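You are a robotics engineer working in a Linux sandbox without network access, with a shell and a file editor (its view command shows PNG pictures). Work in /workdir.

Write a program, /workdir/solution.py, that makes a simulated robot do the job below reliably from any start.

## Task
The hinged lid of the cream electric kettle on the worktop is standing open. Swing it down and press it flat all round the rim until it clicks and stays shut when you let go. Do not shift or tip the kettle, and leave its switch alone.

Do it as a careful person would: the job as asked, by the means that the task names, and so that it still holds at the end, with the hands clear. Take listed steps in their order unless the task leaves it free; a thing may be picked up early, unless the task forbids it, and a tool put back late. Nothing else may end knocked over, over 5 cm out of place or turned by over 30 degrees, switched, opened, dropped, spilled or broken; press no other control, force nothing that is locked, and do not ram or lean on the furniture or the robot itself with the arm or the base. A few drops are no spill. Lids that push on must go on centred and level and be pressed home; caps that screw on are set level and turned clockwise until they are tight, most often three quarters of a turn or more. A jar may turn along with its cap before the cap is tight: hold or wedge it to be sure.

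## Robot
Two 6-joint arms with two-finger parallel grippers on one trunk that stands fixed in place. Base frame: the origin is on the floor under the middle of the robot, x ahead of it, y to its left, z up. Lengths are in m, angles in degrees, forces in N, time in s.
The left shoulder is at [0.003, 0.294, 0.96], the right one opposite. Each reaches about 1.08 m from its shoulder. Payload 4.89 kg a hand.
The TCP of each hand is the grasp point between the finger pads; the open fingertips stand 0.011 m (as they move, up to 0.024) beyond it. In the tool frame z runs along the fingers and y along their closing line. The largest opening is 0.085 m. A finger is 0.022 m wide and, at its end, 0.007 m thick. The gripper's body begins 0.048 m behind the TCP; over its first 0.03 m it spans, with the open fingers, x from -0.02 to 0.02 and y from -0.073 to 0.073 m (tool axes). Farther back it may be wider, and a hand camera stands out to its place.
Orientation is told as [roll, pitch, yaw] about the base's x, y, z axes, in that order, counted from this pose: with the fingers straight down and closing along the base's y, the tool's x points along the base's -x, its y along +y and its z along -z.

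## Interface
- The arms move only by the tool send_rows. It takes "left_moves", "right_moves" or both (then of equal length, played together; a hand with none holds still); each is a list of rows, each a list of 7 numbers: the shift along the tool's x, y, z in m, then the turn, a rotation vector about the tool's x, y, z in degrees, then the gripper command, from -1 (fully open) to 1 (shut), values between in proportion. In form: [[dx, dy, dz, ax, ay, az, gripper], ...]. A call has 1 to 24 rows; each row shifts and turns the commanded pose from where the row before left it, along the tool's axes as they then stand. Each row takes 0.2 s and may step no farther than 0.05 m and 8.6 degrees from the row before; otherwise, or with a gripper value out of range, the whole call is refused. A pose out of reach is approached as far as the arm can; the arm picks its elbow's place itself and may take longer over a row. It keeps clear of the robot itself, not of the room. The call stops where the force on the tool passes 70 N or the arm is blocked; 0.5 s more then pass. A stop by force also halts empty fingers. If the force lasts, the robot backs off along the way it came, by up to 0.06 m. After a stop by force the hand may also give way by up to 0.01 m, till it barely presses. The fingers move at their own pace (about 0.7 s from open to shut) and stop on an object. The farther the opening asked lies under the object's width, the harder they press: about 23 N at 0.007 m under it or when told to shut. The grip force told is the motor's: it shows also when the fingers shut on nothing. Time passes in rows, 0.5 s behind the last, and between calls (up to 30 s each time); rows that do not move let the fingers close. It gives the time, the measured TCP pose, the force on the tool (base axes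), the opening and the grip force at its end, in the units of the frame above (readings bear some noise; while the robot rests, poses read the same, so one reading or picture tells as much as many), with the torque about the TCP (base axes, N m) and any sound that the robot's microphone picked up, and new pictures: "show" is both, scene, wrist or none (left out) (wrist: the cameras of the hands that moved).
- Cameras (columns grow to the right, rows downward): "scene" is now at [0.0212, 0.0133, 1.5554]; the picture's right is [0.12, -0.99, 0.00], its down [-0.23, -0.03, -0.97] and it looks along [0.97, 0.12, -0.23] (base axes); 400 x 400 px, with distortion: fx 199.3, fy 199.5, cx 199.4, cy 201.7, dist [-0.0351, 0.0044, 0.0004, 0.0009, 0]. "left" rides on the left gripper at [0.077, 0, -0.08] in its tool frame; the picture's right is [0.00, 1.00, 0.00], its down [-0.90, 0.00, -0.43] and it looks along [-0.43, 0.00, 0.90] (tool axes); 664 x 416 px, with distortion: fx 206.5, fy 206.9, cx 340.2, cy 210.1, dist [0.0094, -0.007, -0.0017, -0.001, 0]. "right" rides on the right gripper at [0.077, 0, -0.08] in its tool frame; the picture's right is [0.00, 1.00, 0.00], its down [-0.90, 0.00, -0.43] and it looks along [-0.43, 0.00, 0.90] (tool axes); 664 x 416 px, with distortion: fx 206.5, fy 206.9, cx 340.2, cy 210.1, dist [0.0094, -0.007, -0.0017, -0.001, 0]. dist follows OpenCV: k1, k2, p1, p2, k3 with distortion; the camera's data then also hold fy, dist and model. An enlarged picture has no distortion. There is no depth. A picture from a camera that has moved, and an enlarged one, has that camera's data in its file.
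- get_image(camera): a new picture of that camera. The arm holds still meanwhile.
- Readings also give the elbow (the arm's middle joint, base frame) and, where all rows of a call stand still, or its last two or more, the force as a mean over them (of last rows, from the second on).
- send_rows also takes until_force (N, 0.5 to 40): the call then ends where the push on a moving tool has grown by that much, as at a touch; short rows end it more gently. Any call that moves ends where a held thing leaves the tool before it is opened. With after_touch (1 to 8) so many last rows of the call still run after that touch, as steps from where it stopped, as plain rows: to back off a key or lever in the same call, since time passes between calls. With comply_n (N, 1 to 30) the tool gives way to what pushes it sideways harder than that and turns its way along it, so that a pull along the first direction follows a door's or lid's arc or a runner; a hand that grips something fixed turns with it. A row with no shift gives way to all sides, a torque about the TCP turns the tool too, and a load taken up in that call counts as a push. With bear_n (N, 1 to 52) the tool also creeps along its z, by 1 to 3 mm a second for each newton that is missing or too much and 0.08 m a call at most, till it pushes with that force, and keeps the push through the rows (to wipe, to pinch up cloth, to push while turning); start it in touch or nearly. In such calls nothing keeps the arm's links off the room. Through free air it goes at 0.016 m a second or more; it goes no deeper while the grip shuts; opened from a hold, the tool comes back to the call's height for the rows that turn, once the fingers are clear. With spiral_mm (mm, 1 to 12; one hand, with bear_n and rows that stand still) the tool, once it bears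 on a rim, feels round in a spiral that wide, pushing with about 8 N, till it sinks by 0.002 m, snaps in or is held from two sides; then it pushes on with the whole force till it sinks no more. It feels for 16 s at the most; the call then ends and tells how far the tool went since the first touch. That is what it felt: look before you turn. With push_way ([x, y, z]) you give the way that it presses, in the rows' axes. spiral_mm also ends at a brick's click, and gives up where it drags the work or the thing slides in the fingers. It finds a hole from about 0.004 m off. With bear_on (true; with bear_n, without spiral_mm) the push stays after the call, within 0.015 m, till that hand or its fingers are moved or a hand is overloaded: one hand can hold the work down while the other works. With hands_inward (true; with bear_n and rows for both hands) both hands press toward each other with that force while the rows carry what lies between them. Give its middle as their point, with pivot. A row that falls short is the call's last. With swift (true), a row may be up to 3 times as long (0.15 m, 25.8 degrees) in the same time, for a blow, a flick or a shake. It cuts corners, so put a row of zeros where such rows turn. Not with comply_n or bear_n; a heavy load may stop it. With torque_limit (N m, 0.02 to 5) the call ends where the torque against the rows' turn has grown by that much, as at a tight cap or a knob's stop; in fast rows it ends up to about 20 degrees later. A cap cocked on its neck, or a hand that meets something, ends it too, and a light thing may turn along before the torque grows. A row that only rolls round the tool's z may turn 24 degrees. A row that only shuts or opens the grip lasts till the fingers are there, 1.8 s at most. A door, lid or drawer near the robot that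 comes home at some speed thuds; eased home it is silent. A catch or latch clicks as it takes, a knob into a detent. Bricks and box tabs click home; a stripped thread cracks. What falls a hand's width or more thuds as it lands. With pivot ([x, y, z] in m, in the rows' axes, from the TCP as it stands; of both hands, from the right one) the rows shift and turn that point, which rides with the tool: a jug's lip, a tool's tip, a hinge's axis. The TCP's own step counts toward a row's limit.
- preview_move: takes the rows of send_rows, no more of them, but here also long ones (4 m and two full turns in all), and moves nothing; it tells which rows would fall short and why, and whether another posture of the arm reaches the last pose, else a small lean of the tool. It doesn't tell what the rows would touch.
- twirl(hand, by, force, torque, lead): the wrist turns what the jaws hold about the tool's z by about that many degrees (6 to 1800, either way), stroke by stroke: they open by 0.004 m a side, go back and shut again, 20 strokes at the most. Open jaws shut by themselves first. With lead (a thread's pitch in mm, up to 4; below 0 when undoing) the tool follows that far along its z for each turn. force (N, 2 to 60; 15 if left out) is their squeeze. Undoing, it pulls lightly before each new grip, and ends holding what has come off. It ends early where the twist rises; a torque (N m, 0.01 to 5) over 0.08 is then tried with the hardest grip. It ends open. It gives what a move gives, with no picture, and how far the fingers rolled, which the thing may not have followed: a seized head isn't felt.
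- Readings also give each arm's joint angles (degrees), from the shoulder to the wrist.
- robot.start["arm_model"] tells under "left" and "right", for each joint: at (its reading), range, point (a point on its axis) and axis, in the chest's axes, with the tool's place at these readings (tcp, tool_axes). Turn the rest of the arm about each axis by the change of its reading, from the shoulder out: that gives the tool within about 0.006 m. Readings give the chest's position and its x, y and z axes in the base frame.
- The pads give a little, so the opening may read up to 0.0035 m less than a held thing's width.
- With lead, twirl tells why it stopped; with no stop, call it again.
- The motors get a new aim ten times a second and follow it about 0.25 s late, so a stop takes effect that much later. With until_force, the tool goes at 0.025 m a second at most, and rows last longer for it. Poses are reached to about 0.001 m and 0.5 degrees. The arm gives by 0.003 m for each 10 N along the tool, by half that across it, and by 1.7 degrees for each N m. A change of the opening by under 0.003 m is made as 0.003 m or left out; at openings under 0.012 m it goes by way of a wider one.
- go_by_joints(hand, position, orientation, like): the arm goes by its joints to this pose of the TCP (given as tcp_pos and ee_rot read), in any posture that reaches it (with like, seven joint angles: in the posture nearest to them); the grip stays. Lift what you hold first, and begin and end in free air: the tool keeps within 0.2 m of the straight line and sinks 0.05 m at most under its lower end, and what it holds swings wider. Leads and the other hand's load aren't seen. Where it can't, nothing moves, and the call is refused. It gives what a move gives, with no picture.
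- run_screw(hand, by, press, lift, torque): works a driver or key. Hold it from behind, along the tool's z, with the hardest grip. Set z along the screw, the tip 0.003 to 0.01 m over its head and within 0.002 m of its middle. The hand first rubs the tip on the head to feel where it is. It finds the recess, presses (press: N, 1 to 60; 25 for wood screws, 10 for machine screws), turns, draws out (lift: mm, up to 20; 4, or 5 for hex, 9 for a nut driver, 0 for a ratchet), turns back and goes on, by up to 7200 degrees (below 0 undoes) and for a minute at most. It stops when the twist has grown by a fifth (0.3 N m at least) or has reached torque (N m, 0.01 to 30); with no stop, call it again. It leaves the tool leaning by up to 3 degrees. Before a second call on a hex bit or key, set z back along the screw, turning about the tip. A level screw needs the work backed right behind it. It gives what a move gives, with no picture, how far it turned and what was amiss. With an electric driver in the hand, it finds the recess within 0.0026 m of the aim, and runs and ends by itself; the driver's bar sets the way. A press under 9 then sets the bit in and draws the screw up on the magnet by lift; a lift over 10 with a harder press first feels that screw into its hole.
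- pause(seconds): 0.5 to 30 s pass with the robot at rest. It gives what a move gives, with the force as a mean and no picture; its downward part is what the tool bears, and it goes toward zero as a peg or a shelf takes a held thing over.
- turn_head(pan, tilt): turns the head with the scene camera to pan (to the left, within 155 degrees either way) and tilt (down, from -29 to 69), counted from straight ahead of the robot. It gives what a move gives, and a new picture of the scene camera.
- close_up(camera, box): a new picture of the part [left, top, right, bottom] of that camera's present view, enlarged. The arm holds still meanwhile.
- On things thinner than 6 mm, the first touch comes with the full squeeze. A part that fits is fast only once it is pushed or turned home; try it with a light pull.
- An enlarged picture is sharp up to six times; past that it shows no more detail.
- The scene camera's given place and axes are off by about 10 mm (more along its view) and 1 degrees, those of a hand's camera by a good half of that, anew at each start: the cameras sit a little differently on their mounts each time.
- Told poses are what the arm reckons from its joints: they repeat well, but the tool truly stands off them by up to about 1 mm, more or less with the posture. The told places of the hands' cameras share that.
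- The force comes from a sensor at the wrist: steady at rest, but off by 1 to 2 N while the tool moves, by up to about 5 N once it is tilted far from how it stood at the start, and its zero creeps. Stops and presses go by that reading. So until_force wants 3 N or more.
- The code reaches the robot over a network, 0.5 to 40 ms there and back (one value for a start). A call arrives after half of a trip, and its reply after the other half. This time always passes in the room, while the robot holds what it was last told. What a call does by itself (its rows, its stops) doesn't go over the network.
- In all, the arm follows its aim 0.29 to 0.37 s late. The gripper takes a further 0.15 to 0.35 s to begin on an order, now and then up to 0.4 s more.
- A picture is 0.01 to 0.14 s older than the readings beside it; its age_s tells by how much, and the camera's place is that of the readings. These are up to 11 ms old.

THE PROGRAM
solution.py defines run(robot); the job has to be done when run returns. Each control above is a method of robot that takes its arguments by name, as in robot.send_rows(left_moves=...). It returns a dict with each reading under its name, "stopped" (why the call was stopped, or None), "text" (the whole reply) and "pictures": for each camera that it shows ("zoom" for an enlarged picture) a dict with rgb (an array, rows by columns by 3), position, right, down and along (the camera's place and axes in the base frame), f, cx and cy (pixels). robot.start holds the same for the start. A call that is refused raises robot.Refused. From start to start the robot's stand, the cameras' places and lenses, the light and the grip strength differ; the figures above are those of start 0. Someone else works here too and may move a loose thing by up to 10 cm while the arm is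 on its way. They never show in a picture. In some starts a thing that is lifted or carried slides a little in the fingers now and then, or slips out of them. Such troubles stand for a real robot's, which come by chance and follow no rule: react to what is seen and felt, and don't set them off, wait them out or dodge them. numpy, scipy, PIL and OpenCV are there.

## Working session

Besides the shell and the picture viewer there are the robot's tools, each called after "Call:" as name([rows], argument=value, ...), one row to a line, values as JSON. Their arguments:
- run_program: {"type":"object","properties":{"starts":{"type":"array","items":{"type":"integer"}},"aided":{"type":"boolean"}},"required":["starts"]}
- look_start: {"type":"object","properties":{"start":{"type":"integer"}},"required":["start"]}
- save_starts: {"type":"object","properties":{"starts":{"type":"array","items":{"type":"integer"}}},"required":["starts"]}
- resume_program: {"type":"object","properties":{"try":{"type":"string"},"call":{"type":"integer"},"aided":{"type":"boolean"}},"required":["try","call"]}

Start 0 reads:
time_s: 0.0
left_tcp_pos: [0.3635, 0.136, 1.3733]
left_ee_rot: [-0.1, 0.1, -0.1]
left_wrist_force: [0.0, 0.0, 0.0]
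left_ft_torque: [0.0, 0.0, 0.0]
left_gripper_width: 0.0853
left_grasp_force: 0.1
left_joint angles: [24.2, -3.1, 0.0, 57.0, 53.9, 89.9, 24.1]
left_elbow: [0.036, 0.423, 1.3841]
right_tcp_pos: [0.3491, -0.1691, 1.3153]
right_ee_rot: [0.1, 0.0, 0.0]
right_wrist_force: [0.0, 0.0, 0.0]
right_ft_torque: [0.0, 0.0, 0.0]
right_gripper_width: 0.0853
right_grasp_force: 0.0
right_joint angles: [20.4, -12.1, 0.0, 74.4, 62.4, 89.9, 20.5]
right_elbow: [-0.0261, -0.4438, 1.3762]
chest position: [-0.0001, 0.0001, 0.9599]
chest axes: [[1.0, -0.0002, 0.0], [0.0002, 1.0, 0.0], [0.0, 0.0, 1.0]]
head pan, tilt: [7.1, 13.1]
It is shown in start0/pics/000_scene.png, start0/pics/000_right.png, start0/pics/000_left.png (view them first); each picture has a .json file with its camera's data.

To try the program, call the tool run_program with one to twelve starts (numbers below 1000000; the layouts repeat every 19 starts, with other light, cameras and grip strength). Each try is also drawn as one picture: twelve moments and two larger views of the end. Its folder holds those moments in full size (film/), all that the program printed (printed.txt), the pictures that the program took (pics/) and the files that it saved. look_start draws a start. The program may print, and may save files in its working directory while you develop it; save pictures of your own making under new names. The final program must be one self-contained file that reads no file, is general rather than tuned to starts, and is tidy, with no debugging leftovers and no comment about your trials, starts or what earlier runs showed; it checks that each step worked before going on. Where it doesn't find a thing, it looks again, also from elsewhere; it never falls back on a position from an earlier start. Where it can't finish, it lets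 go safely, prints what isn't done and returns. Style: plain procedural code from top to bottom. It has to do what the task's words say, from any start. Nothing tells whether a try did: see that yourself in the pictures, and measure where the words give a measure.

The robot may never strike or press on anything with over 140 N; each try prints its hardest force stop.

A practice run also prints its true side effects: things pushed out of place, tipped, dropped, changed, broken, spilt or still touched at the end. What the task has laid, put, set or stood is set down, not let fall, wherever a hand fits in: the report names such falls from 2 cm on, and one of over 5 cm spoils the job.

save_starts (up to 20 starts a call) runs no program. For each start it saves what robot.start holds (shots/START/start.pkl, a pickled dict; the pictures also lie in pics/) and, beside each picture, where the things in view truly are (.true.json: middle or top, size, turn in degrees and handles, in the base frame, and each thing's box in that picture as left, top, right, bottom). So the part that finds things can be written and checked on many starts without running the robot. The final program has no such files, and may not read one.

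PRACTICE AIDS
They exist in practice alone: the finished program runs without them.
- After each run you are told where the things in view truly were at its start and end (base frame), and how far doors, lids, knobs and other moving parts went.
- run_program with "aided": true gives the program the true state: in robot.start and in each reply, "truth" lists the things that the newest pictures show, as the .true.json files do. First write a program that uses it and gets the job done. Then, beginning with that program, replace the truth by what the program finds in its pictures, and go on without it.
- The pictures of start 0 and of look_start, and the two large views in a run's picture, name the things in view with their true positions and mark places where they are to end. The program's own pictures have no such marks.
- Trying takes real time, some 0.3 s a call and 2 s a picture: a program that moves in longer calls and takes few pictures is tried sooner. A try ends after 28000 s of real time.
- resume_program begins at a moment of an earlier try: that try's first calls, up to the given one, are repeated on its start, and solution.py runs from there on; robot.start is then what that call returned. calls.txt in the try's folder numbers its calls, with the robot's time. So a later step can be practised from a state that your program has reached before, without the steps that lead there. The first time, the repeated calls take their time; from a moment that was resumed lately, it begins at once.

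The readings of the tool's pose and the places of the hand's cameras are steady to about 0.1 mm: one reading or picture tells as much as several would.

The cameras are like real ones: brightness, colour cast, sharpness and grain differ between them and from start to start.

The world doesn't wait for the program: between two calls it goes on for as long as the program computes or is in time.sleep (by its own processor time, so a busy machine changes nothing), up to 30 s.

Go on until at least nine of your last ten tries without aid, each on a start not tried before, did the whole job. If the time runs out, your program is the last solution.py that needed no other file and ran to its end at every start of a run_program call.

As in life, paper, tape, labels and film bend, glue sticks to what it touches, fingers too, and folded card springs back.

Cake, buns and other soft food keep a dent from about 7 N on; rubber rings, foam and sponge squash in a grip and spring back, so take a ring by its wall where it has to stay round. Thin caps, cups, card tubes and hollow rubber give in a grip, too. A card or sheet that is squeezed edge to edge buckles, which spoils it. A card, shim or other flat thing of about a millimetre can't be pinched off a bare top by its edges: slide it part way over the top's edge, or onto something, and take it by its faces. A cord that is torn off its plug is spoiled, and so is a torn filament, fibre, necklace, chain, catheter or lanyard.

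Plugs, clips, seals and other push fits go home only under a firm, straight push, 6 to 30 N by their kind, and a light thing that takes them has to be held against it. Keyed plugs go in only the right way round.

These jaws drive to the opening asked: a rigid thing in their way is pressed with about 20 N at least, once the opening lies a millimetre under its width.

```bash
cd /workdir; ls -laR . | head -50; cat start0/pics/*.json
```

```text
.:
total 16
drwxr-xr-x  4 agent agent 4096 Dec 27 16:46 .
drwxr-xr-x 22 root  root  4096 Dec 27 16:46 ..
drwxr-xr-x  2 agent agent 4096 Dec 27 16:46 pics
drwxr-xr-x  3 agent agent 4096 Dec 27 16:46 start0

./pics:
total 8
drwxr-xr-x 2 agent agent 4096 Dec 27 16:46 .
drwxr-xr-x 4 agent agent 4096 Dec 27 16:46 ..

./start0:
total 12
drwxr-xr-x 3 agent agent 4096 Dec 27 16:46 .
drwxr-xr-x 4 agent agent 4096 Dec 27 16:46 ..
drwxr-xr-x 2 agent agent 4096 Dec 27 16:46 pics

./start0/pics:
total 880
drwxr-xr-x 2 agent agent   4096 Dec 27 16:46 .
drwxr-xr-x 3 agent agent   4096 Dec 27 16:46 ..
-rw-r--r-- 1 agent agent    271 Jan  1  1970 000_left.json
-rw-r--r-- 1 agent agent 306659 Jan  1  1970 000_left.png
-rw-r--r-- 1 agent agent    269 Jan  1  1970 000_right.json
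-rw-r--r-- 1 agent agent 359610 Jan  1  1970 000_right.png
-rw-r--r-- 1 agent agent    275 Jan  1  1970 000_scene.json
-rw-r--r-- 1 agent agent 209440 Jan  1  1970 000_scene.png
{"position": [0.2857, 0.1357, 1.4527], "right": [0.002, 1.0, -0.0023], "down": [0.9033, -0.0007, 0.429], "along": [0.429, -0.003, -0.9033], "f": 206.5, "cx": 340.2, "cy": 210.1, "fy": 206.9, "dist": [0.0094, -0.007, -0.0017, -0.001, 0], "model": "radial", "age_s": 0.098}{"position": [0.2719, -0.1683, 1.3954], "right": [0.0009, 1.0, 0.0004], "down": [0.9025, -0.001, 0.4306], "along": [0.4306, -0.0, -0.9025], "f": 206.5, "cx": 340.2, "cy": 210.1, "fy": 206.9, "dist": [0.0094, -0.007, -0.0017, -0.001, 0], "model": "radial", "age_s": 0.1}{"position": [0.0212, 0.0133, 1.5554], "right": [0.1233, -0.9924, 0.0], "down": [-0.2257, -0.028, -0.9738], "along": [0.9664, 0.1201, -0.2274], "f": 199.3, "cx": 199.4, "cy": 201.7, "fy": 199.5, "dist": [-0.0351, 0.0044, 0.0004, 0.0009, 0], "model": "radial", "age_s": 0.076}
```

View /workdir/start0/pics/000_scene.png

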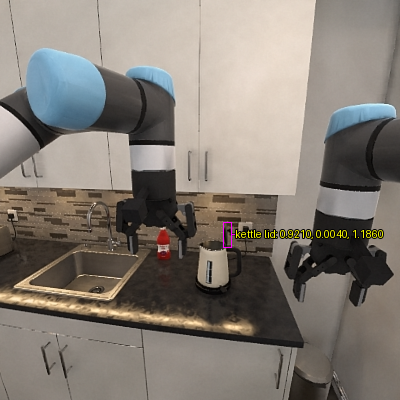

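View /workdir/start0/pics/000_right.png

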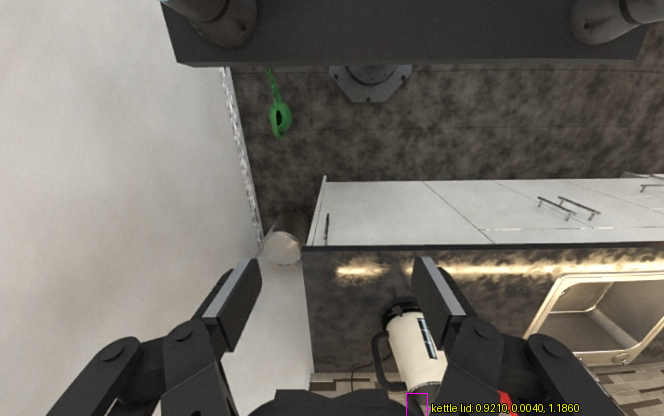

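View /workdir/start0/pics/000_left.png

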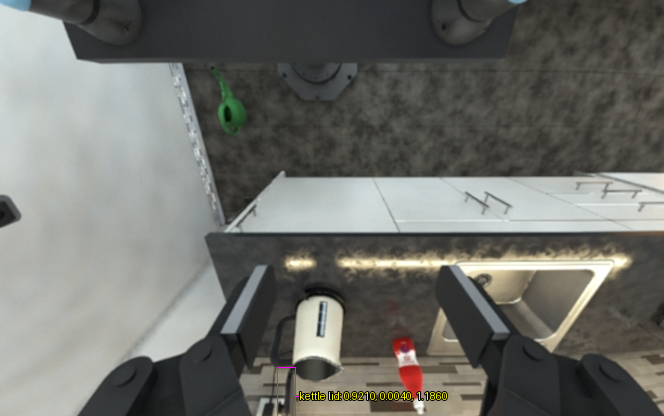

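Call:
save_starts(starts=[0,1,2,3,4,5,6,7,8,9,10,11,12,13,14,15,16,17,18])

```text
shots/0: start.pkl, pics/000_scene.true.json, pics/000_right.true.json, pics/000_left.true.json
shots/1: start.pkl, pics/000_scene.true.json, pics/000_right.true.json, pics/000_left.true.json
shots/2: start.pkl, pics/000_scene.true.json, pics/000_right.true.json, pics/000_left.true.json
shots/3: start.pkl, pics/000_scene.true.json, pics/000_right.true.json, pics/000_left.true.json
shots/4: start.pkl, pics/000_scene.true.json, pics/000_right.true.json, pics/000_left.true.json
shots/5: start.pkl, pics/000_scene.true.json, pics/000_right.true.json, pics/000_left.true.json
shots/6: start.pkl, pics/000_scene.true.json, pics/000_right.true.json, pics/000_left.true.json
shots/7: start.pkl, pics/000_scene.true.json, pics/000_right.true.json, pics/000_left.true.json
shots/8: start.pkl, pics/000_scene.true.json, pics/000_right.true.json, pics/000_left.true.json
shots/9: start.pkl, pics/000_scene.true.json, pics/000_right.true.json, pics/000_left.true.json
shots/10: start.pkl, pics/000_scene.true.json, pics/000_right.true.json, pics/000_left.true.json
shots/11: start.pkl, pics/000_scene.true.json, pics/000_right.true.json, pics/000_left.true.json
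shots/12: start.pkl, pics/000_scene.true.json, pics/000_right.true.json, pics/000_left.true.json
shots/13: start.pkl, pics/000_scene.true.json, pics/000_right.true.json, pics/000_left.true.json
shots/14: start.pkl, pics/000_scene.true.json, pics/000_right.true.json, pics/000_left.true.json
shots/15: start.pkl, pics/000_scene.true.json, pics/000_right.true.json, pics/000_left.true.json
shots/16: start.pkl, pics/000_scene.true.json, pics/000_right.true.json, pics/000_left.true.json
shots/17: start.pkl, pics/000_scene.true.json, pics/000_right.true.json, pics/000_left.true.json
shots/18: start.pkl, pics/000_scene.true.json, pics/000_right.true.json, pics/000_left.true.json
```

Call:
look_start(start=1)

```text
time_s: 0.0
left_tcp_pos: [0.3544, 0.1584, 1.3156]
left_ee_rot: [0.0, 0.1, 0.0]
left_wrist_force: [0.0, 0.0, 0.0]
left_ft_torque: [0.0, 0.0, 0.0]
left_gripper_width: 0.0851
left_grasp_force: 0.0
left_joint angles: [21.7, -10.5, 0.0, 73.2, 62.6, 90.0, 21.8]
left_elbow: [-0.0149, 0.442, 1.3781]
right_tcp_pos: [0.3708, -0.1148, 1.3546]
right_ee_rot: [0.0, 0.1, -0.1]
right_wrist_force: [0.0, 0.0, 0.0]
right_ft_torque: [0.0, 0.0, 0.0]
right_gripper_width: 0.0851
right_grasp_force: 0.1
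right_joint angles: [26.5, -2.0, 0.0, 59.3, 57.2, 90.0, 26.6]
right_elbow: [0.0431, -0.4201, 1.3853]
chest position: [0.0002, -0.0, 0.96]
chest axes: [[1.0, -0.0002, 0.0], [0.0002, 1.0, 0.0], [0.0, 0.0, 1.0]]
head pan, tilt: [8.6, 21.9]
pictures: runs/002_start1/pics/000_scene.png, runs/002_start1/pics/000_right.png, runs/002_start1/pics/000_left.png
```

```bash
cd /workdir; ls shots/0 shots/0/pics; cat shots/0/pics/000_scene.true.json; echo; python -c "
import pickle,pprint
s=pickle.load(open('shots/0/start.pkl','rb'))
for k,v in s.items():
    if k=='pictures':
        for c,p in v.items(): print(c,{a:(b if a!='rgb' else b.shape) for a,b in p.items()})
    else: print(k,repr(v))
"
for i in $(seq 0 18); do echo $i; cat shots/$i/pics/000_scene.true.json; echo; done; nproc; free -g; python -c "import cv2,scipy,sys;print(cv2.__version__,scipy.__version__,sys.version)"; pip list 2>/dev/null
```

```text
shots/0:
pics
start.pkl

shots/0/pics:
000_left.json
000_left.png
000_left.true.json
000_right.json
000_right.png
000_right.true.json
000_scene.json
000_scene.png
000_scene.true.json
{"time_s": 0.0, "things": [{"name": "kettle lid", "centre": [0.921, 0.004, 1.186], "handles": [[0.92, -0.017, 1.206]], "moves": "turns", "axis": [1.0, 0.0, 0.0], "pivot": [0.92, -0.004, 1.129], "now": 82.0, "shut_open": [0.0, 82.0], "box": [223, 222, 231, 247]}]}
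stopped None
text 'time_s: 0.0\nleft_tcp_pos: [0.3635, 0.136, 1.3733]\nleft_ee_rot: [-0.1, 0.1, -0.1]\nleft_wrist_force: [0.0, 0.0, 0.0]\nleft_ft_torque: [0.0, 0.0, 0.0]\nleft_gripper_width: 0.0853\nleft_grasp_force: 0.1\nleft_joint angles: [24.2, -3.1, 0.0, 57.0, 53.9, 89.9, 24.1]\nleft_elbow: [0.036, 0.423, 1.3841]\nright_tcp_pos: [0.3491, -0.1691, 1.3153]\nright_ee_rot: [0.1, 0.0, 0.0]\nright_wrist_force: [0.0, 0.0, 0.0]\nright_ft_torque: [0.0, 0.0, 0.0]\nright_gripper_width: 0.0853\nright_grasp_force: 0.0\nright_joint angles: [20.4, -12.1, 0.0, 74.4, 62.4, 89.9, 20.5]\nright_elbow: [-0.0261, -0.4438, 1.3762]\nchest position: [-0.0001, 0.0001, 0.9599]\nchest axes: [[1.0, -0.0002, 0.0], [0.0002, 1.0, 0.0], [0.0, 0.0, 1.0]]\nhead pan, tilt: [7.1, 13.1]'
time_s 0.0
left_tcp_pos [0.3635, 0.136, 1.3733]
left_ee_rot [-0.1, 0.1, -0.1]
left_wrist_force [0.0, 0.0, 0.0]
left_ft_torque [0.0, 0.0, 0.0]
left_gripper_width 0.0853
left_grasp_force 0.1
left_joint angles [24.2, -3.1, 0.0, 57.0, 53.9, 89.9, 24.1]
left_elbow [0.036, 0.423, 1.3841]
right_tcp_pos [0.3491, -0.1691, 1.3153]
right_ee_rot [0.1, 0.0, 0.0]
right_wrist_force [0.0, 0.0, 0.0]
right_ft_torque [0.0, 0.0, 0.0]
right_gripper_width 0.0853
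right_grasp_force 0.0
right_joint angles [20.4, -12.1, 0.0, 74.4, 62.4, 89.9, 20.5]
right_elbow [-0.0261, -0.4438, 1.3762]
chest position [-0.0001, 0.0001, 0.9599]
chest axes [[1.0, -0.0002, 0.0], [0.0002, 1.0, 0.0], [0.0, 0.0, 1.0]]
head pan, tilt [7.1, 13.1]
scene {'position': array([0.0212, 0.0133, 1.5554]), 'right': array([ 0.1233, -0.9924,  0.    ]), 'down': array([-0.2257, -0.028 , -0.9738]), 'along': array([ 0.9664,  0.1201, -0.2274]), 'f': 199.3, 'cx': 199.4, 'cy': 201.7, 'fy': 199.5, 'dist': array([-0.0351,  0.0044,  0.0004,  0.0009,  0.    ]), 'model': 'radial', 'age_s': 0.076, 'rgb': (400, 400, 3)}
right {'position': array([ 0.2719, -0.1683,  1.3954]), 'right': array([9.e-04, 1.e+00, 4.e-04]), 'down': array([ 0.9025, -0.001 ,  0.4306]), 'along': array([ 0.4306, -0.    , -0.9025]), 'f': 206.5, 'cx': 340.2, 'cy': 210.1, 'fy': 206.9, 'dist': array([ 0.0094, -0.007 , -0.0017, -0.001 ,  0.    ]), 'model': 'radial', 'age_s': 0.1, 'rgb': (416, 664, 3)}
left {'position': array([0.2857, 0.1357, 1.4527]), 'right': array([ 0.002 ,  1.    , -0.0023]), 'down': array([ 9.033e-01, -7.000e-04,  4.290e-01]), 'along': array([ 0.429 , -0.003 , -0.9033]), 'f': 206.5, 'cx': 340.2, 'cy': 210.1, 'fy': 206.9, 'dist': array([ 0.0094, -0.007 , -0.0017, -0.001 ,  0.    ]), 'model': 'radial', 'age_s': 0.098, 'rgb': (416, 664, 3)}
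arm_model {'left': {'at': [24.22, -3.13, 0.0, 57.02, 53.85, 89.88, 24.13], 'range': [[-170.0, 170.0], [-95.0, 112.0], [0.0, 0.0], [2.0, 164.0], [-66.0, 273.0], [-170.0, 170.0], [-175.0, 175.0]], 'point': [[0.06, 0.42, 0.0], [0.0034, 0.2941, 0.0], [0.0034, 0.2941, 0.0], [0.036, 0.4231, 0.4244], [0.3248, 0.2932, 0.6554], [0.2727, 0.1774, 0.6554], [0.3638, 0.1362, 0.5553]], 'axis': [[0.0, 0.0, -1.0], [0.4102, 0.912, 0.0], [0.0, 0.0, 0.0], [0.4102, 0.912, 0.0], [-0.4102, -0.912, 0.0], [0.912, -0.4102, -0.0007], [0.0015, 0.0016, 1.0]], 'slides': [False, False, False, False, False, False, False], 'tcp': [0.3635, 0.136, 0.4132], 'tool_axes': [[-1.0, 0.0015, 0.0015], [0.0015, 1.0, -0.0016], [-0.0015, -0.0016, -1.0]]}, 'right': {'at': [20.44, -12.06, 0.0, 74.43, 62.39, 89.93, 20.46], 'range': [[-170.0, 170.0], [-95.0, 112.0], [0.0, 0.0], [2.0, 164.0], [-66.0, 273.0], [-170.0, 170.0], [-175.0, 175.0]], 'point': [[0.06, -0.42, 0.0], [0.0118, -0.2907, 0.0], [0.0118, -0.2907, 0.0], [-0.0256, -0.4444, 0.4156], [0.2998, -0.3232, 0.5974], [0.2555, -0.2042, 0.5974], [0.3492, -0.1691, 0.4974]], 'axis': [[0.0, 0.0, 1.0], [-0.3492, 0.9371, 0.0], [0.0, 0.0, 0.0], [-0.3492, 0.9371, 0.0], [0.3492, -0.9371, 0.0], [-0.9371, -0.3492, -0.0004], [-0.0001, 0.0013, -1.0]], 'slides': [False, False, False, False, False, False, False], 'tcp': [0.3491, -0.1689, 0.3554], 'tool_axes': [[-1.0, 0.0004, 0.0001], [0.0004, 1.0, 0.0013], [-0.0001, 0.0013, -1.0]]}}
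0
{"time_s": 0.0, "things": [{"name": "kettle lid", "centre": [0.921, 0.004, 1.186], "handles": [[0.92, -0.017, 1.206]], "moves": "turns", "axis": [1.0, 0.0, 0.0], "pivot": [0.92, -0.004, 1.129], "now": 82.0, "shut_open": [0.0, 82.0], "box": [223, 222, 231, 247]}]}
1
{"time_s": 0.0, "things": [{"name": "kettle lid", "centre": [0.821, 0.004, 1.186], "handles": [[0.82, -0.017, 1.206]], "moves": "turns", "axis": [1.0, 0.0, 0.0], "pivot": [0.82, -0.004, 1.129], "now": 82.0, "shut_open": [0.0, 82.0], "box": [222, 196, 229, 219]}]}
2
{"time_s": 0.0, "things": [{"name": "kettle lid", "centre": [0.871, 0.005, 1.186], "handles": [[0.87, -0.016, 1.206]], "moves": "turns", "axis": [1.0, 0.0, 0.0], "pivot": [0.87, -0.004, 1.129], "now": 82.0, "shut_open": [0.0, 82.0], "box": [213, 154, 220, 176]}]}
3
{"time_s": 0.0, "things": [{"name": "kettle lid", "centre": [0.921, 0.004, 1.186], "handles": [[0.92, -0.017, 1.206]], "moves": "turns", "axis": [1.0, 0.0, 0.0], "pivot": [0.92, -0.004, 1.129], "now": 82.0, "shut_open": [0.0, 82.0], "box": [227, 182, 235, 204]}]}
4
{"time_s": 0.0, "things": [{"name": "kettle lid", "centre": [0.821, 0.004, 1.186], "handles": [[0.82, -0.017, 1.206]], "moves": "turns", "axis": [1.0, 0.0, 0.0], "pivot": [0.82, -0.004, 1.129], "now": 82.0, "shut_open": [0.0, 82.0], "box": [196, 186, 204, 209]}]}
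5
{"time_s": 0.0, "things": [{"name": "kettle lid", "centre": [0.871, 0.004, 1.186], "handles": [[0.87, -0.017, 1.206]], "moves": "turns", "axis": [1.0, 0.0, 0.0], "pivot": [0.87, -0.004, 1.129], "now": 82.0, "shut_open": [0.0, 82.0], "box": [241, 152, 250, 180]}]}
6
{"time_s": 0.0, "things": [{"name": "kettle lid", "centre": [0.921, 0.004, 1.186], "handles": [[0.92, -0.017, 1.206]], "moves": "turns", "axis": [1.0, 0.0, 0.0], "pivot": [0.92, -0.004, 1.129], "now": 82.0, "shut_open": [0.0, 82.0], "box": [185, 205, 193, 229]}]}
7
{"time_s": 0.0, "things": [{"name": "kettle lid", "centre": [0.821, 0.004, 1.186], "handles": [[0.82, -0.017, 1.206]], "moves": "turns", "axis": [1.0, 0.0, 0.0], "pivot": [0.82, -0.004, 1.129], "now": 82.0, "shut_open": [0.0, 82.0], "box": [153, 185, 162, 208]}]}
8
{"time_s": 0.0, "things": [{"name": "kettle lid", "centre": [0.871, 0.004, 1.186], "handles": [[0.87, -0.017, 1.206]], "moves": "turns", "axis": [1.0, 0.0, 0.0], "pivot": [0.87, -0.004, 1.129], "now": 82.0, "shut_open": [0.0, 82.0], "box": [169, 178, 176, 200]}]}
9
{"time_s": 0.0, "things": [{"name": "kettle lid", "centre": [0.871, 0.004, 1.186], "handles": [[0.87, -0.017, 1.206]], "moves": "turns", "axis": [1.0, 0.0, 0.0], "pivot": [0.87, -0.004, 1.129], "now": 82.0, "shut_open": [0.0, 82.0], "box": [190, 170, 199, 197]}]}
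10
{"time_s": 0.0, "things": [{"name": "kettle lid", "centre": [0.871, 0.004, 1.186], "handles": [[0.87, -0.017, 1.206]], "moves": "turns", "axis": [1.0, 0.0, 0.0], "pivot": [0.87, -0.004, 1.129], "now": 82.0, "shut_open": [0.0, 82.0], "box": [168, 224, 176, 246]}]}
11
{"time_s": 0.0, "things": [{"name": "kettle lid", "centre": [0.871, 0.004, 1.186], "handles": [[0.87, -0.017, 1.206]], "moves": "turns", "axis": [1.0, 0.0, 0.0], "pivot": [0.87, -0.004, 1.129], "now": 82.0, "shut_open": [0.0, 82.0], "box": [156, 214, 167, 242]}]}
12
{"time_s": 0.0, "things": [{"name": "kettle lid", "centre": [0.871, 0.004, 1.186], "handles": [[0.87, -0.017, 1.206]], "moves": "turns", "axis": [1.0, 0.0, 0.0], "pivot": [0.87, -0.004, 1.129], "now": 82.0, "shut_open": [0.0, 82.0], "box": [197, 144, 205, 168]}]}
13
{"time_s": 0.0, "things": [{"name": "kettle lid", "centre": [0.871, 0.004, 1.186], "handles": [[0.87, -0.017, 1.206]], "moves": "turns", "axis": [1.0, 0.0, 0.0], "pivot": [0.87, -0.004, 1.129], "now": 82.0, "shut_open": [0.0, 82.0], "box": [165, 151, 174, 177]}]}
14
{"time_s": 0.0, "things": [{"name": "kettle lid", "centre": [0.871, 0.004, 1.186], "handles": [[0.87, -0.017, 1.206]], "moves": "turns", "axis": [1.0, 0.0, 0.0], "pivot": [0.87, -0.004, 1.129], "now": 82.0, "shut_open": [0.0, 82.0], "box": [250, 167, 259, 193]}]}
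15
{"time_s": 0.0, "things": [{"name": "kettle lid", "centre": [0.871, 0.004, 1.186], "handles": [[0.87, -0.017, 1.206]], "moves": "turns", "axis": [1.0, 0.0, 0.0], "pivot": [0.87, -0.004, 1.129], "now": 82.0, "shut_open": [0.0, 82.0], "box": [195, 165, 204, 191]}]}
16
{"time_s": 0.0, "things": [{"name": "kettle lid", "centre": [0.871, 0.004, 1.186], "handles": [[0.87, -0.017, 1.206]], "moves": "turns", "axis": [1.0, 0.0, 0.0], "pivot": [0.87, -0.004, 1.129], "now": 82.0, "shut_open": [0.0, 82.0], "box": [163, 234, 173, 262]}]}
17
{"time_s": 0.0, "things": [{"name": "kettle lid", "centre": [0.871, 0.004, 1.186], "handles": [[0.87, -0.017, 1.206]], "moves": "turns", "axis": [1.0, 0.0, 0.0], "pivot": [0.87, -0.004, 1.129], "now": 82.0, "shut_open": [0.0, 82.0], "box": [191, 186, 199, 207]}]}
18
{"time_s": 0.0, "things": [{"name": "kettle lid", "centre": [0.871, 0.004, 1.186], "handles": [[0.87, -0.017, 1.206]], "moves": "turns", "axis": [1.0, 0.0, 0.0], "pivot": [0.87, -0.004, 1.129], "now": 82.0, "shut_open": [0.0, 82.0], "box": [239, 228, 248, 254]}]}
2
               total        used        free      shared  buff/cache   available
Mem:               3           0           3           0           0           3
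Swap:              0           0           0
4.12.0 1.16.1 3.13.15 (main, Aug  5 2026, 12:25:43) [GCC 15.3.0]
```

```bash
cd /workdir; mkdir -p tmp; python -c "
import pickle,numpy as np,cv2
ims=[]
for i in range(19):
    s=pickle.load(open(f'shots/{i}/start.pkl','rb'))
    im=s['pictures']['scene']['rgb'][:,:,::-1].copy()
    cv2.putText(im,str(i),(5,25),0,0.8,(0,255,255),2)
    ims.append(im)
ims.append(ims[0]*0)
cv2.imwrite('tmp/a.png',np.vstack([np.hstack(ims[r*4:r*4+4]) for r in range(3)]))
cv2.imwrite('tmp/b.png',np.vstack([np.hstack(ims[r*4:r*4+4]) for r in range(3,5)]))
"
```

```text
(no output)
```

View /workdir/tmp/a.png

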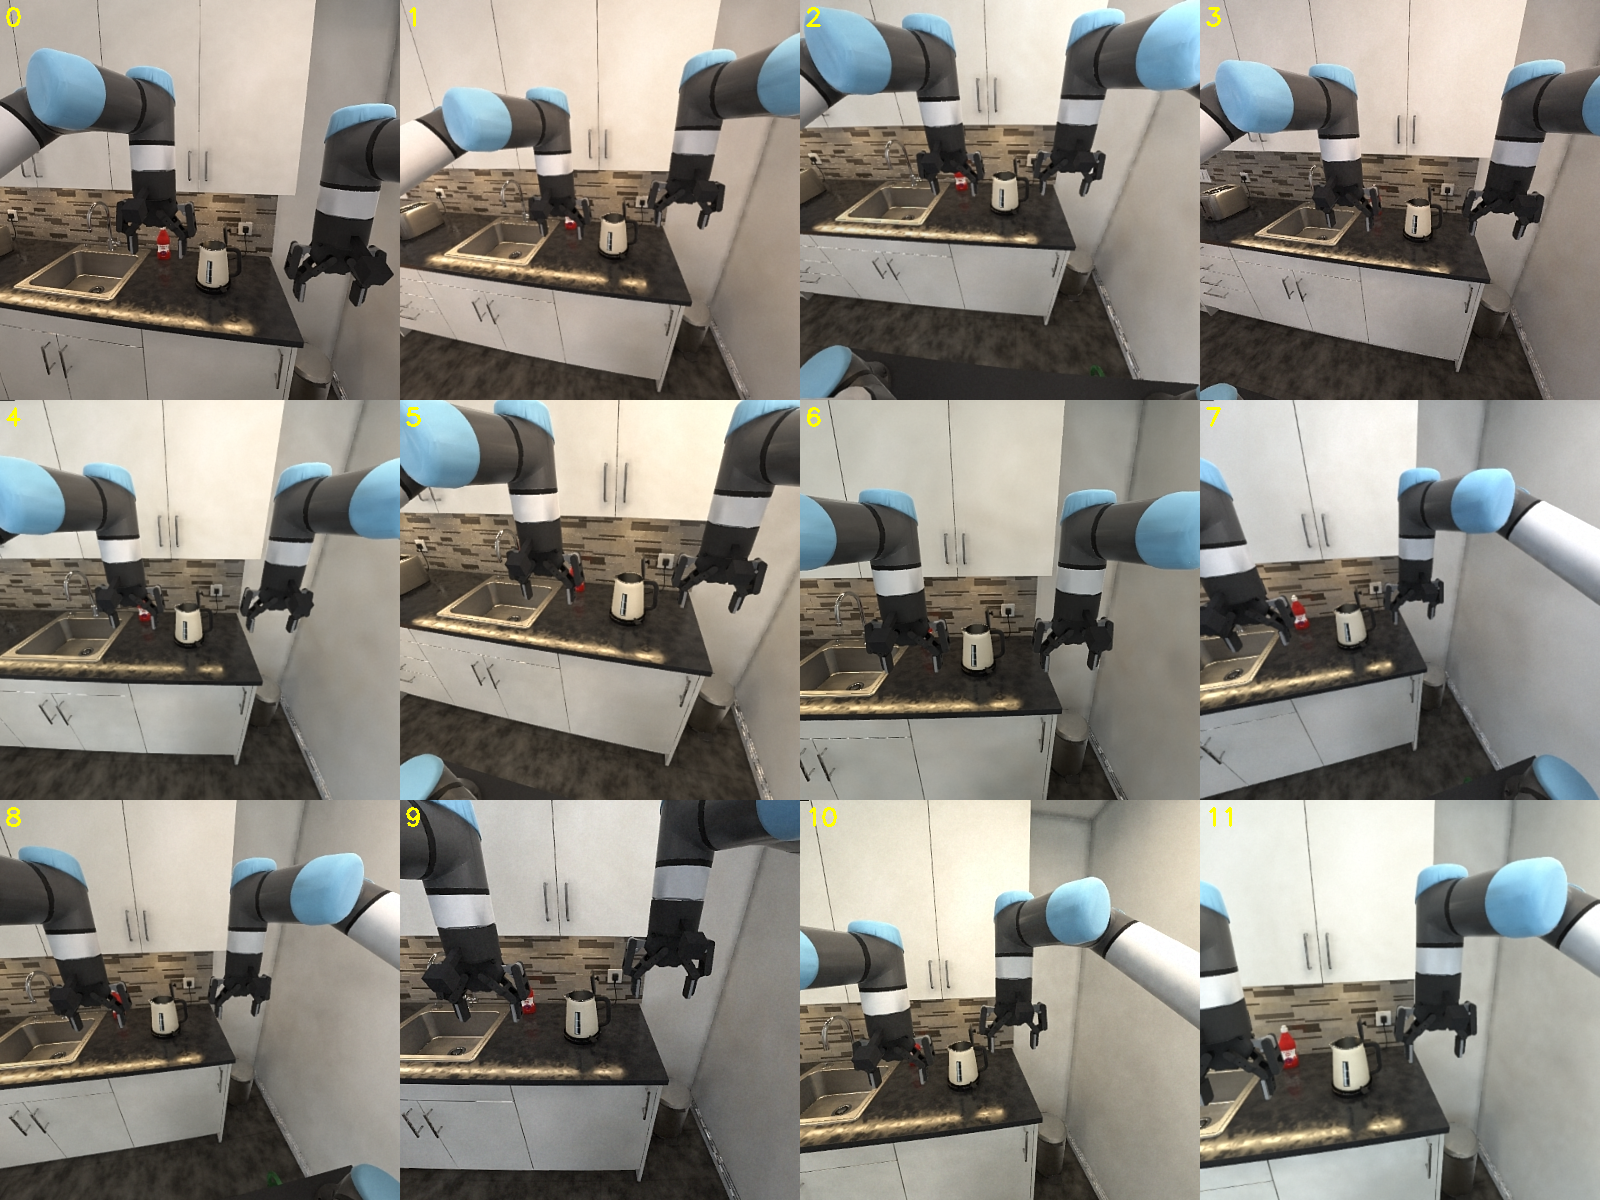

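View /workdir/tmp/b.png

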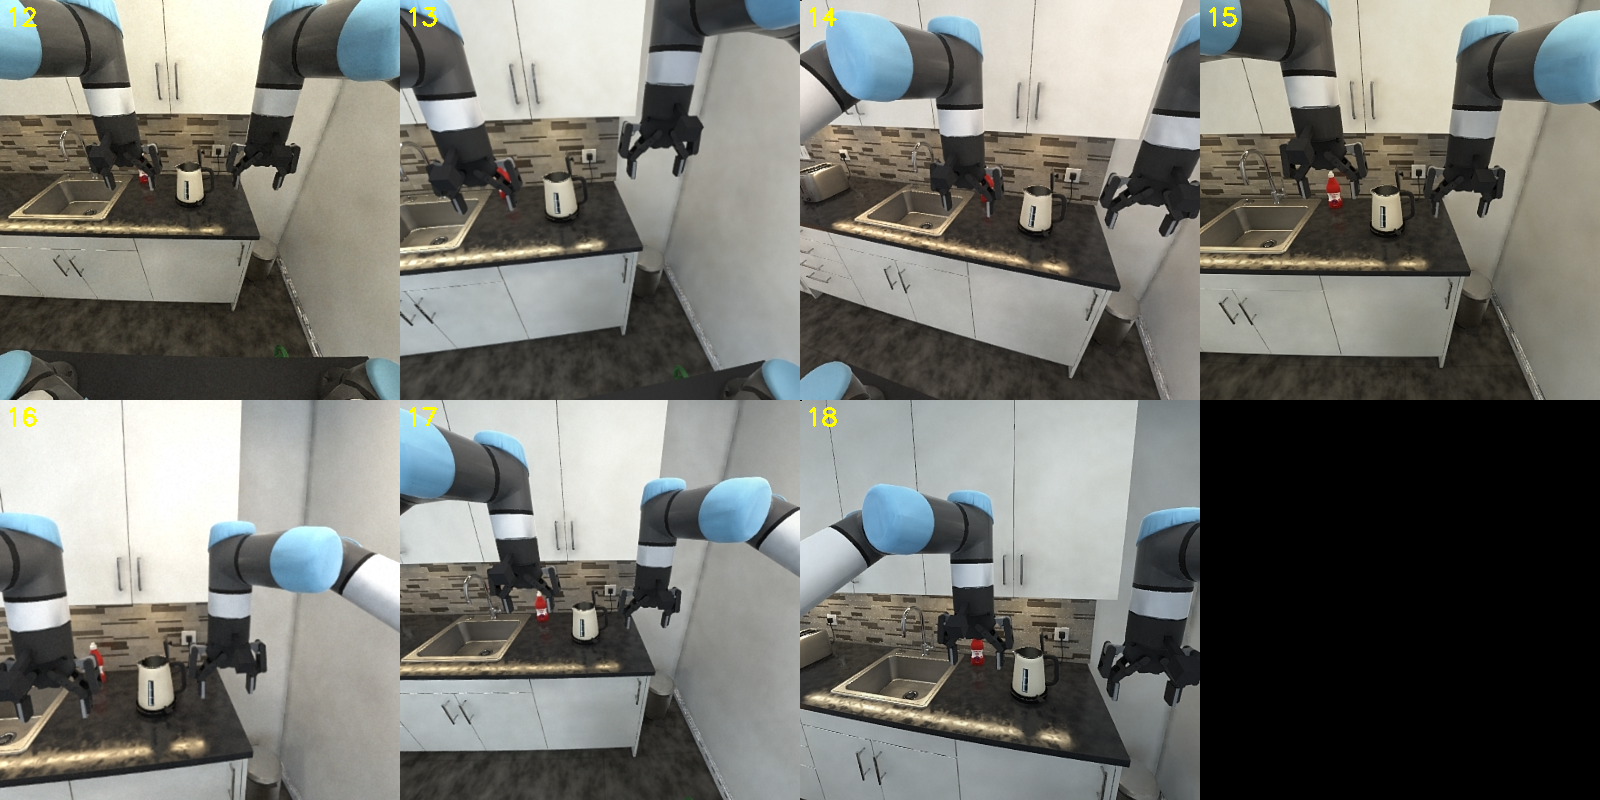

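```bash
cd /workdir; cat > solution.py <<'EOF'
import numpy as np
def run(robot):
    r=robot.close_up(camera="scene", box=[180,215,265,300])
    print(r["text"]); print({k:v for k,v in r["pictures"]["zoom"].items() if k!="rgb"}, r["pictures"]["zoom"]["rgb"].shape)
    r=robot.close_up(camera="left", box=[250,275,390,415])
    print(r["text"]); print({k:v for k,v in r["pictures"]["zoom"].items() if k!="rgb"}, r["pictures"]["zoom"]["rgb"].shape)
    r=robot.close_up(camera="scene", box=[190,215,250,275])
    print(r["text"])
    print(robot.start.get("truth"))
    print([a for a in dir(robot) if not a.startswith("_")])
EOF
```

```text
(no output)
```

Call:
run_program(starts=[0], aided=true)

```text
start 0: the program ran to its end; ended at 0 s after 3 calls; force stops 0; side effects: none; picture: runs/003_start0/film.png
truly, at the start (base frame, m): kettle lid middle [0.921, 0.004, 1.186], turned to 82.0 degrees (shut 0.0, open 82.0)
truly, at the end (base frame, m): kettle lid middle [0.921, 0.004, 1.186], turned to 82.0 degrees (shut 0.0, open 82.0)
truly, parts that move: kettle lid turns from 0 (shut) to 82 (open) degrees: 82 at the start, 82 to 82 on the way, 82 at the end
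4.65 times; it has an f, cx and cy of its own
{'position': array([0.0212, 0.0133, 1.5554]), 'right': array([ 0.1235, -0.9924,  0.    ]), 'down': array([-0.2257, -0.0281, -0.9738]), 'along': array([ 0.9664,  0.1202, -0.2274]), 'f': 926.9, 'cx': 91.4, 'cy': -61.7, 'age_s': 0.106} (400, 400, 3)
2.95 times; it has an f, cx and cy of its own
{'position': array([0.2856, 0.1356, 1.4527]), 'right': array([ 0.0017,  1.    , -0.0026]), 'down': array([ 9.035e-01, -3.000e-04,  4.288e-01]), 'along': array([ 0.4288, -0.0031, -0.9035]), 'f': 610.2, 'cx': 390.9, 'cy': -191.6, 'age_s': 0.081} (415, 664, 3)
6.63 times; it has an f, cx and cy of its own
[{'name': 'kettle lid', 'centre': [0.921, 0.004, 1.186], 'handles': [[0.92, -0.017, 1.206]], 'moves': 'turns', 'axis': [1.0, 0.0, 0.0], 'pivot': [0.92, -0.004, 1.129], 'now': 82.0, 'shut_open': [0.0, 82.0]}]
['Refused', 'start']
```

```bash
cd /workdir; ls -R runs/003_start0; cat runs/003_start0/calls.txt; python -c "
import cv2,glob,numpy as np
fs=sorted(glob.glob('runs/003_start0/pics/*zoom*.png'));print(fs)
ims=[cv2.imread(f) for f in fs]
ims=[cv2.resize(i,None,fx=800/i.shape[0],fy=800/i.shape[0],interpolation=cv2.INTER_CUBIC) for i in ims]
cv2.imwrite('tmp/a.png',np.hstack([ims[0],ims[2]]));cv2.imwrite('tmp/b.png',ims[1])
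"
```

```text
runs/003_start0:
calls.txt
film
film.png
pics
printed.txt
solution.py

runs/003_start0/film:
00_0s.png
01_0s.png
02_0s.png
03_0s.png
04_0s.png
05_0s.png
06_0s.png
07_0s.png
08_0s.png
09_0s.png
10_0s.png
11_0s.png

runs/003_start0/pics:
000_left.json
000_left.png
000_right.json
000_right.png
000_scene.json
000_scene.png
001_zoom.json
001_zoom.png
002_zoom.json
002_zoom.png
003_zoom.json
003_zoom.png
1 0.0 s close_up
2 0.1 s close_up
3 0.1 s close_up
['runs/003_start0/pics/001_zoom.png', 'runs/003_start0/pics/002_zoom.png', 'runs/003_start0/pics/003_zoom.png']
```

View /workdir/tmp/a.png

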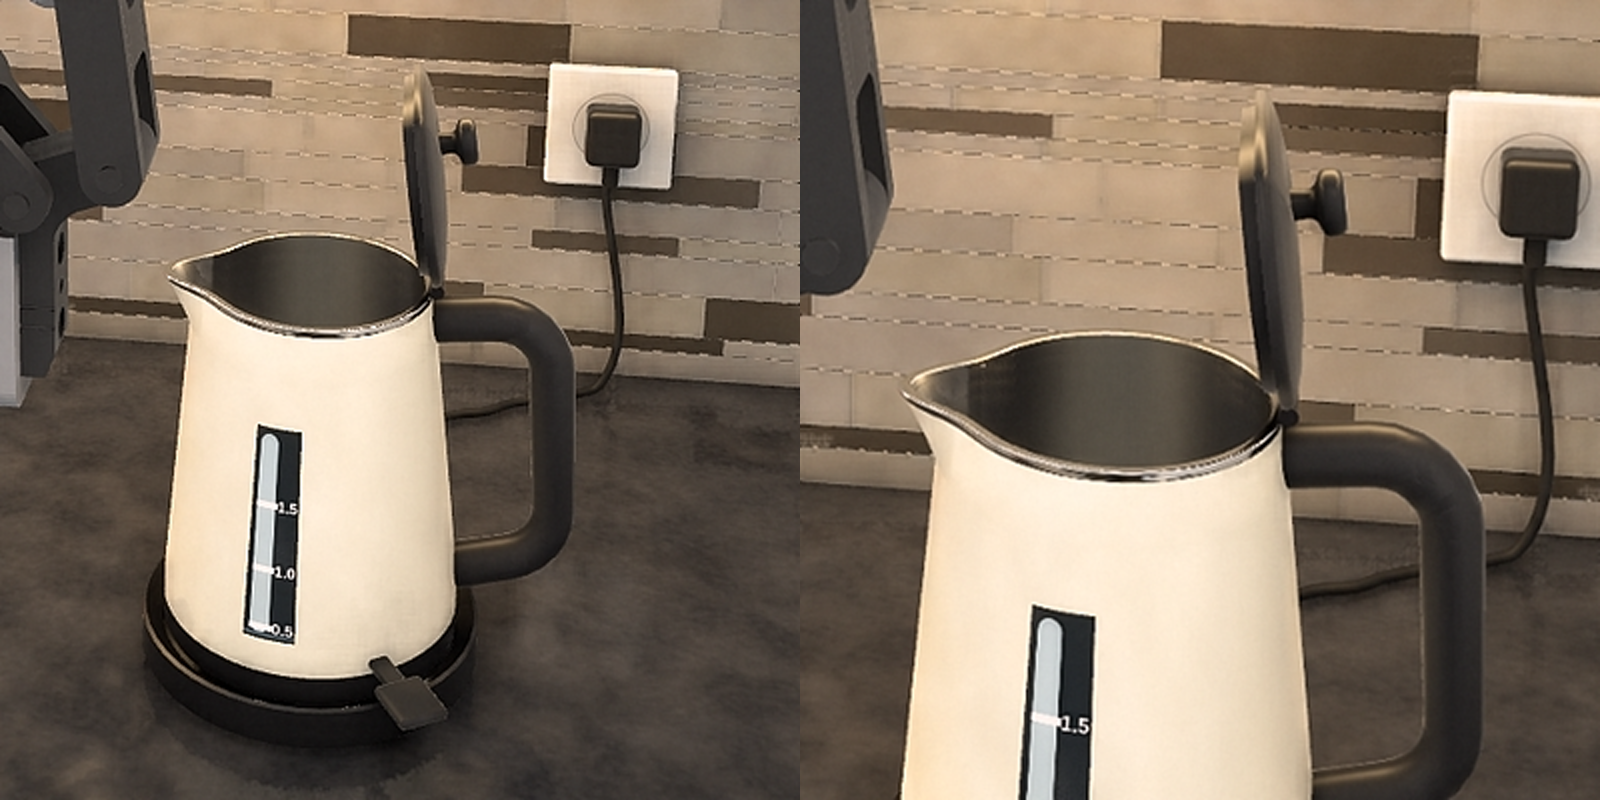

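View /workdir/tmp/b.png

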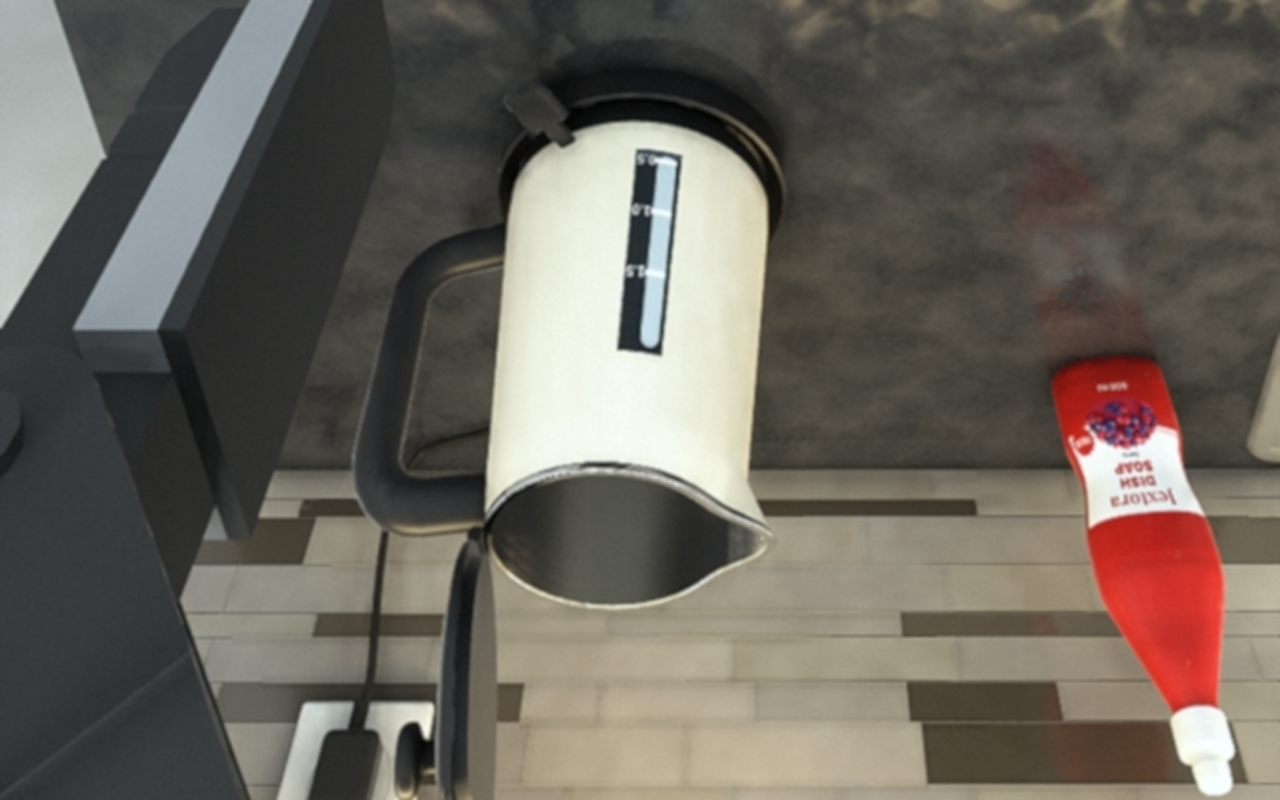

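View /workdir/runs/003_start0/film.png

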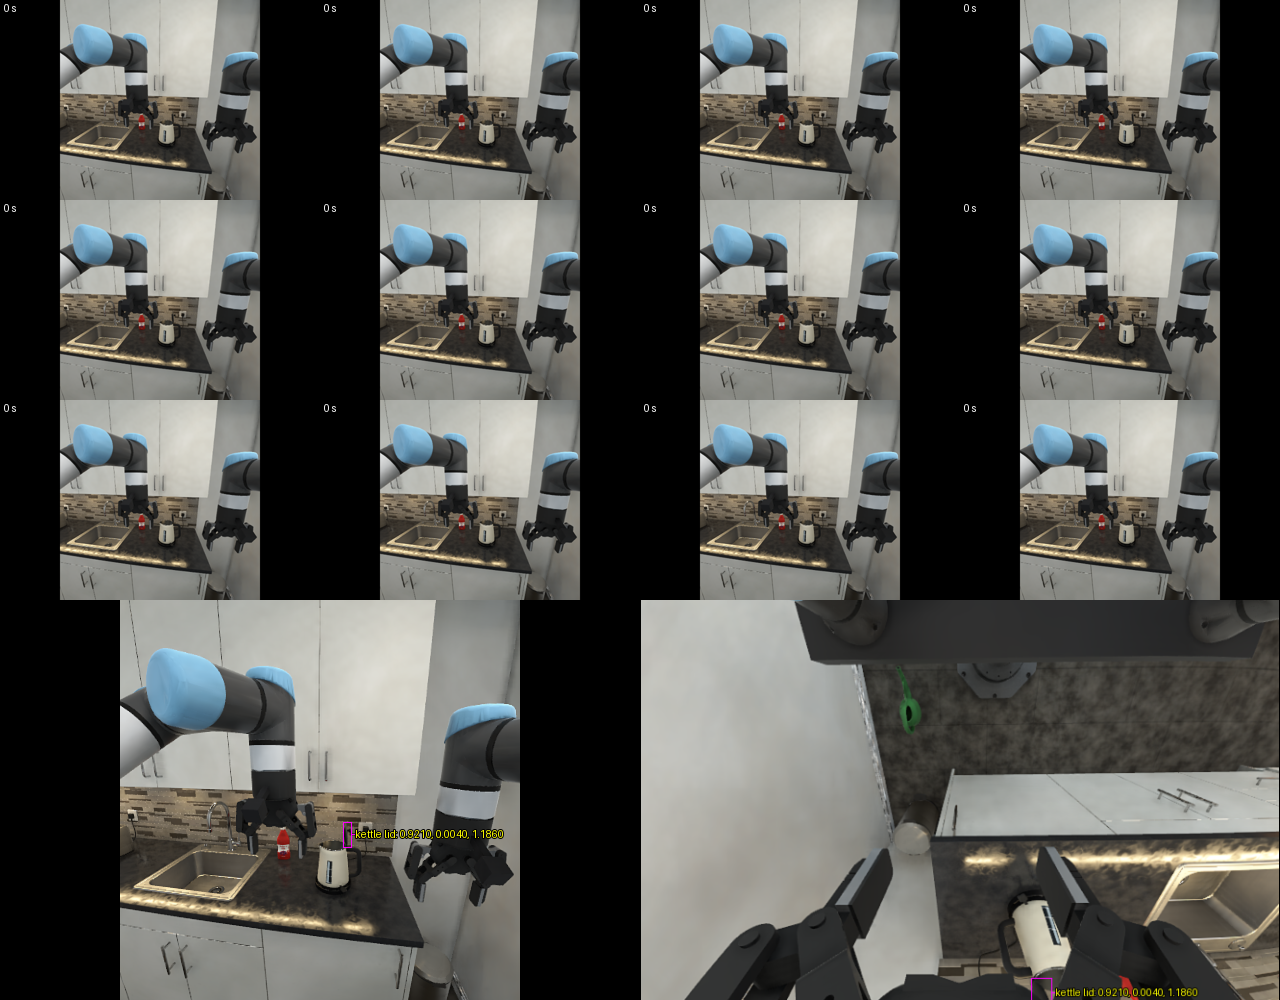

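```bash
cd /workdir; cat > geo.py <<'EOF'
import numpy as np, cv2, json, pickle
def load(path):
    c=json.load(open(path.replace('.png','.json')))
    c={k:(np.array(v,float) if isinstance(v,list) else v) for k,v in c.items()}
    c['rgb']=cv2.imread(path)[:,:,::-1].copy()
    return c
def K(c): return np.array([[c['f'],0,c['cx']],[0,c.get('fy',c['f']),c['cy']],[0,0,1]])
def ray(c,u,v):
    p=cv2.undistortPoints(np.array([[[u,v]]],float),K(c),c.get('dist',np.zeros(5)))[0,0]
    d=c['right']*p[0]+c['down']*p[1]+c['along']; return d/np.linalg.norm(d)
def hit(c,u,v,ax,val):
    d=ray(c,u,v); return c['position']+d*(val-c['position'][ax])/d[ax]
def proj(c,P):
    P=np.atleast_2d(P)-c['position']; Q=np.stack([P@c['right'],P@c['down'],P@c['along']],1)
    return cv2.projectPoints(Q,np.zeros(3),np.zeros(3),K(c),c.get('dist',np.zeros(5)))[0][:,0]
def tri(obs):
    A=np.zeros((3,3));b=np.zeros(3)
    for c,u,v in obs:
        d=ray(c,u,v);M=np.eye(3)-np.outer(d,d);A+=M;b+=M@c['position']
    return np.linalg.solve(A,b)
EOF
python -c "
from geo import *
c=load('runs/003_start0/pics/001_zoom.png')
for n,(u,v) in dict(hinge=(437,293),lidtop=(418,65),knob=(467,142),spout=(168,272),baseL=(143,640),baseR=(476,660),handle=(575,450),rimL=(188,320),botL=(163,590),botR=(456,610)).items(): print(n,hit(c,u/2,v/2,0,0.92).round(3))
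print('basefront',hit(c,310/2,746/2,0,0.92-0.09))
s=load('start0/pics/000_scene.png')
for z in (0.9,0.92): print('wall',hit(c,700/2,385/2,2,z), 'front',hit(s,230,337,2,z),'corner',hit(s,303,343,2,z))
for x in (0.8,0.85,0.9): print('cupb',hit(s,230,193,0,x),hit(s,295,195,0,x),hit(s,206,180,0,x))
"
```

```text
hinge [ 0.92  -0.008  1.125]
lidtop [0.92  0.005 1.25 ]
knob [ 0.92  -0.021  1.209]
spout [0.92  0.133 1.129]
baseL [0.92  0.147 0.907]
baseR [ 0.92  -0.036  0.911]
handle [ 0.92  -0.083  1.04 ]
rimL [0.92  0.122 1.102]
botL [0.92  0.136 0.939]
botR [ 0.92  -0.024  0.94 ]
basefront [0.83       0.04952954 0.91871351]
wall [ 1.26577071 -0.20458313  0.9       ] front [ 0.62701311 -0.02575272  0.9       ] corner [ 0.63064722 -0.28712624  0.9       ]
wall [ 1.22779174 -0.19793428  0.92      ] front [ 0.60852629 -0.024561    0.92      ] corner [ 0.6120495  -0.27795852  0.92      ]
cupb [ 0.8        -0.01105709  1.41070735] [ 0.8        -0.25659559  1.40894638] [0.8        0.0839591  1.46036589]
cupb [ 0.85       -0.01262085  1.40141788] [ 0.85       -0.27392325  1.39954387] [0.85       0.08849551 1.45426457]
cupb [ 0.9        -0.01418461  1.39212842] [ 0.9        -0.29125091  1.39014135] [0.9        0.09303192 1.44816325]
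```

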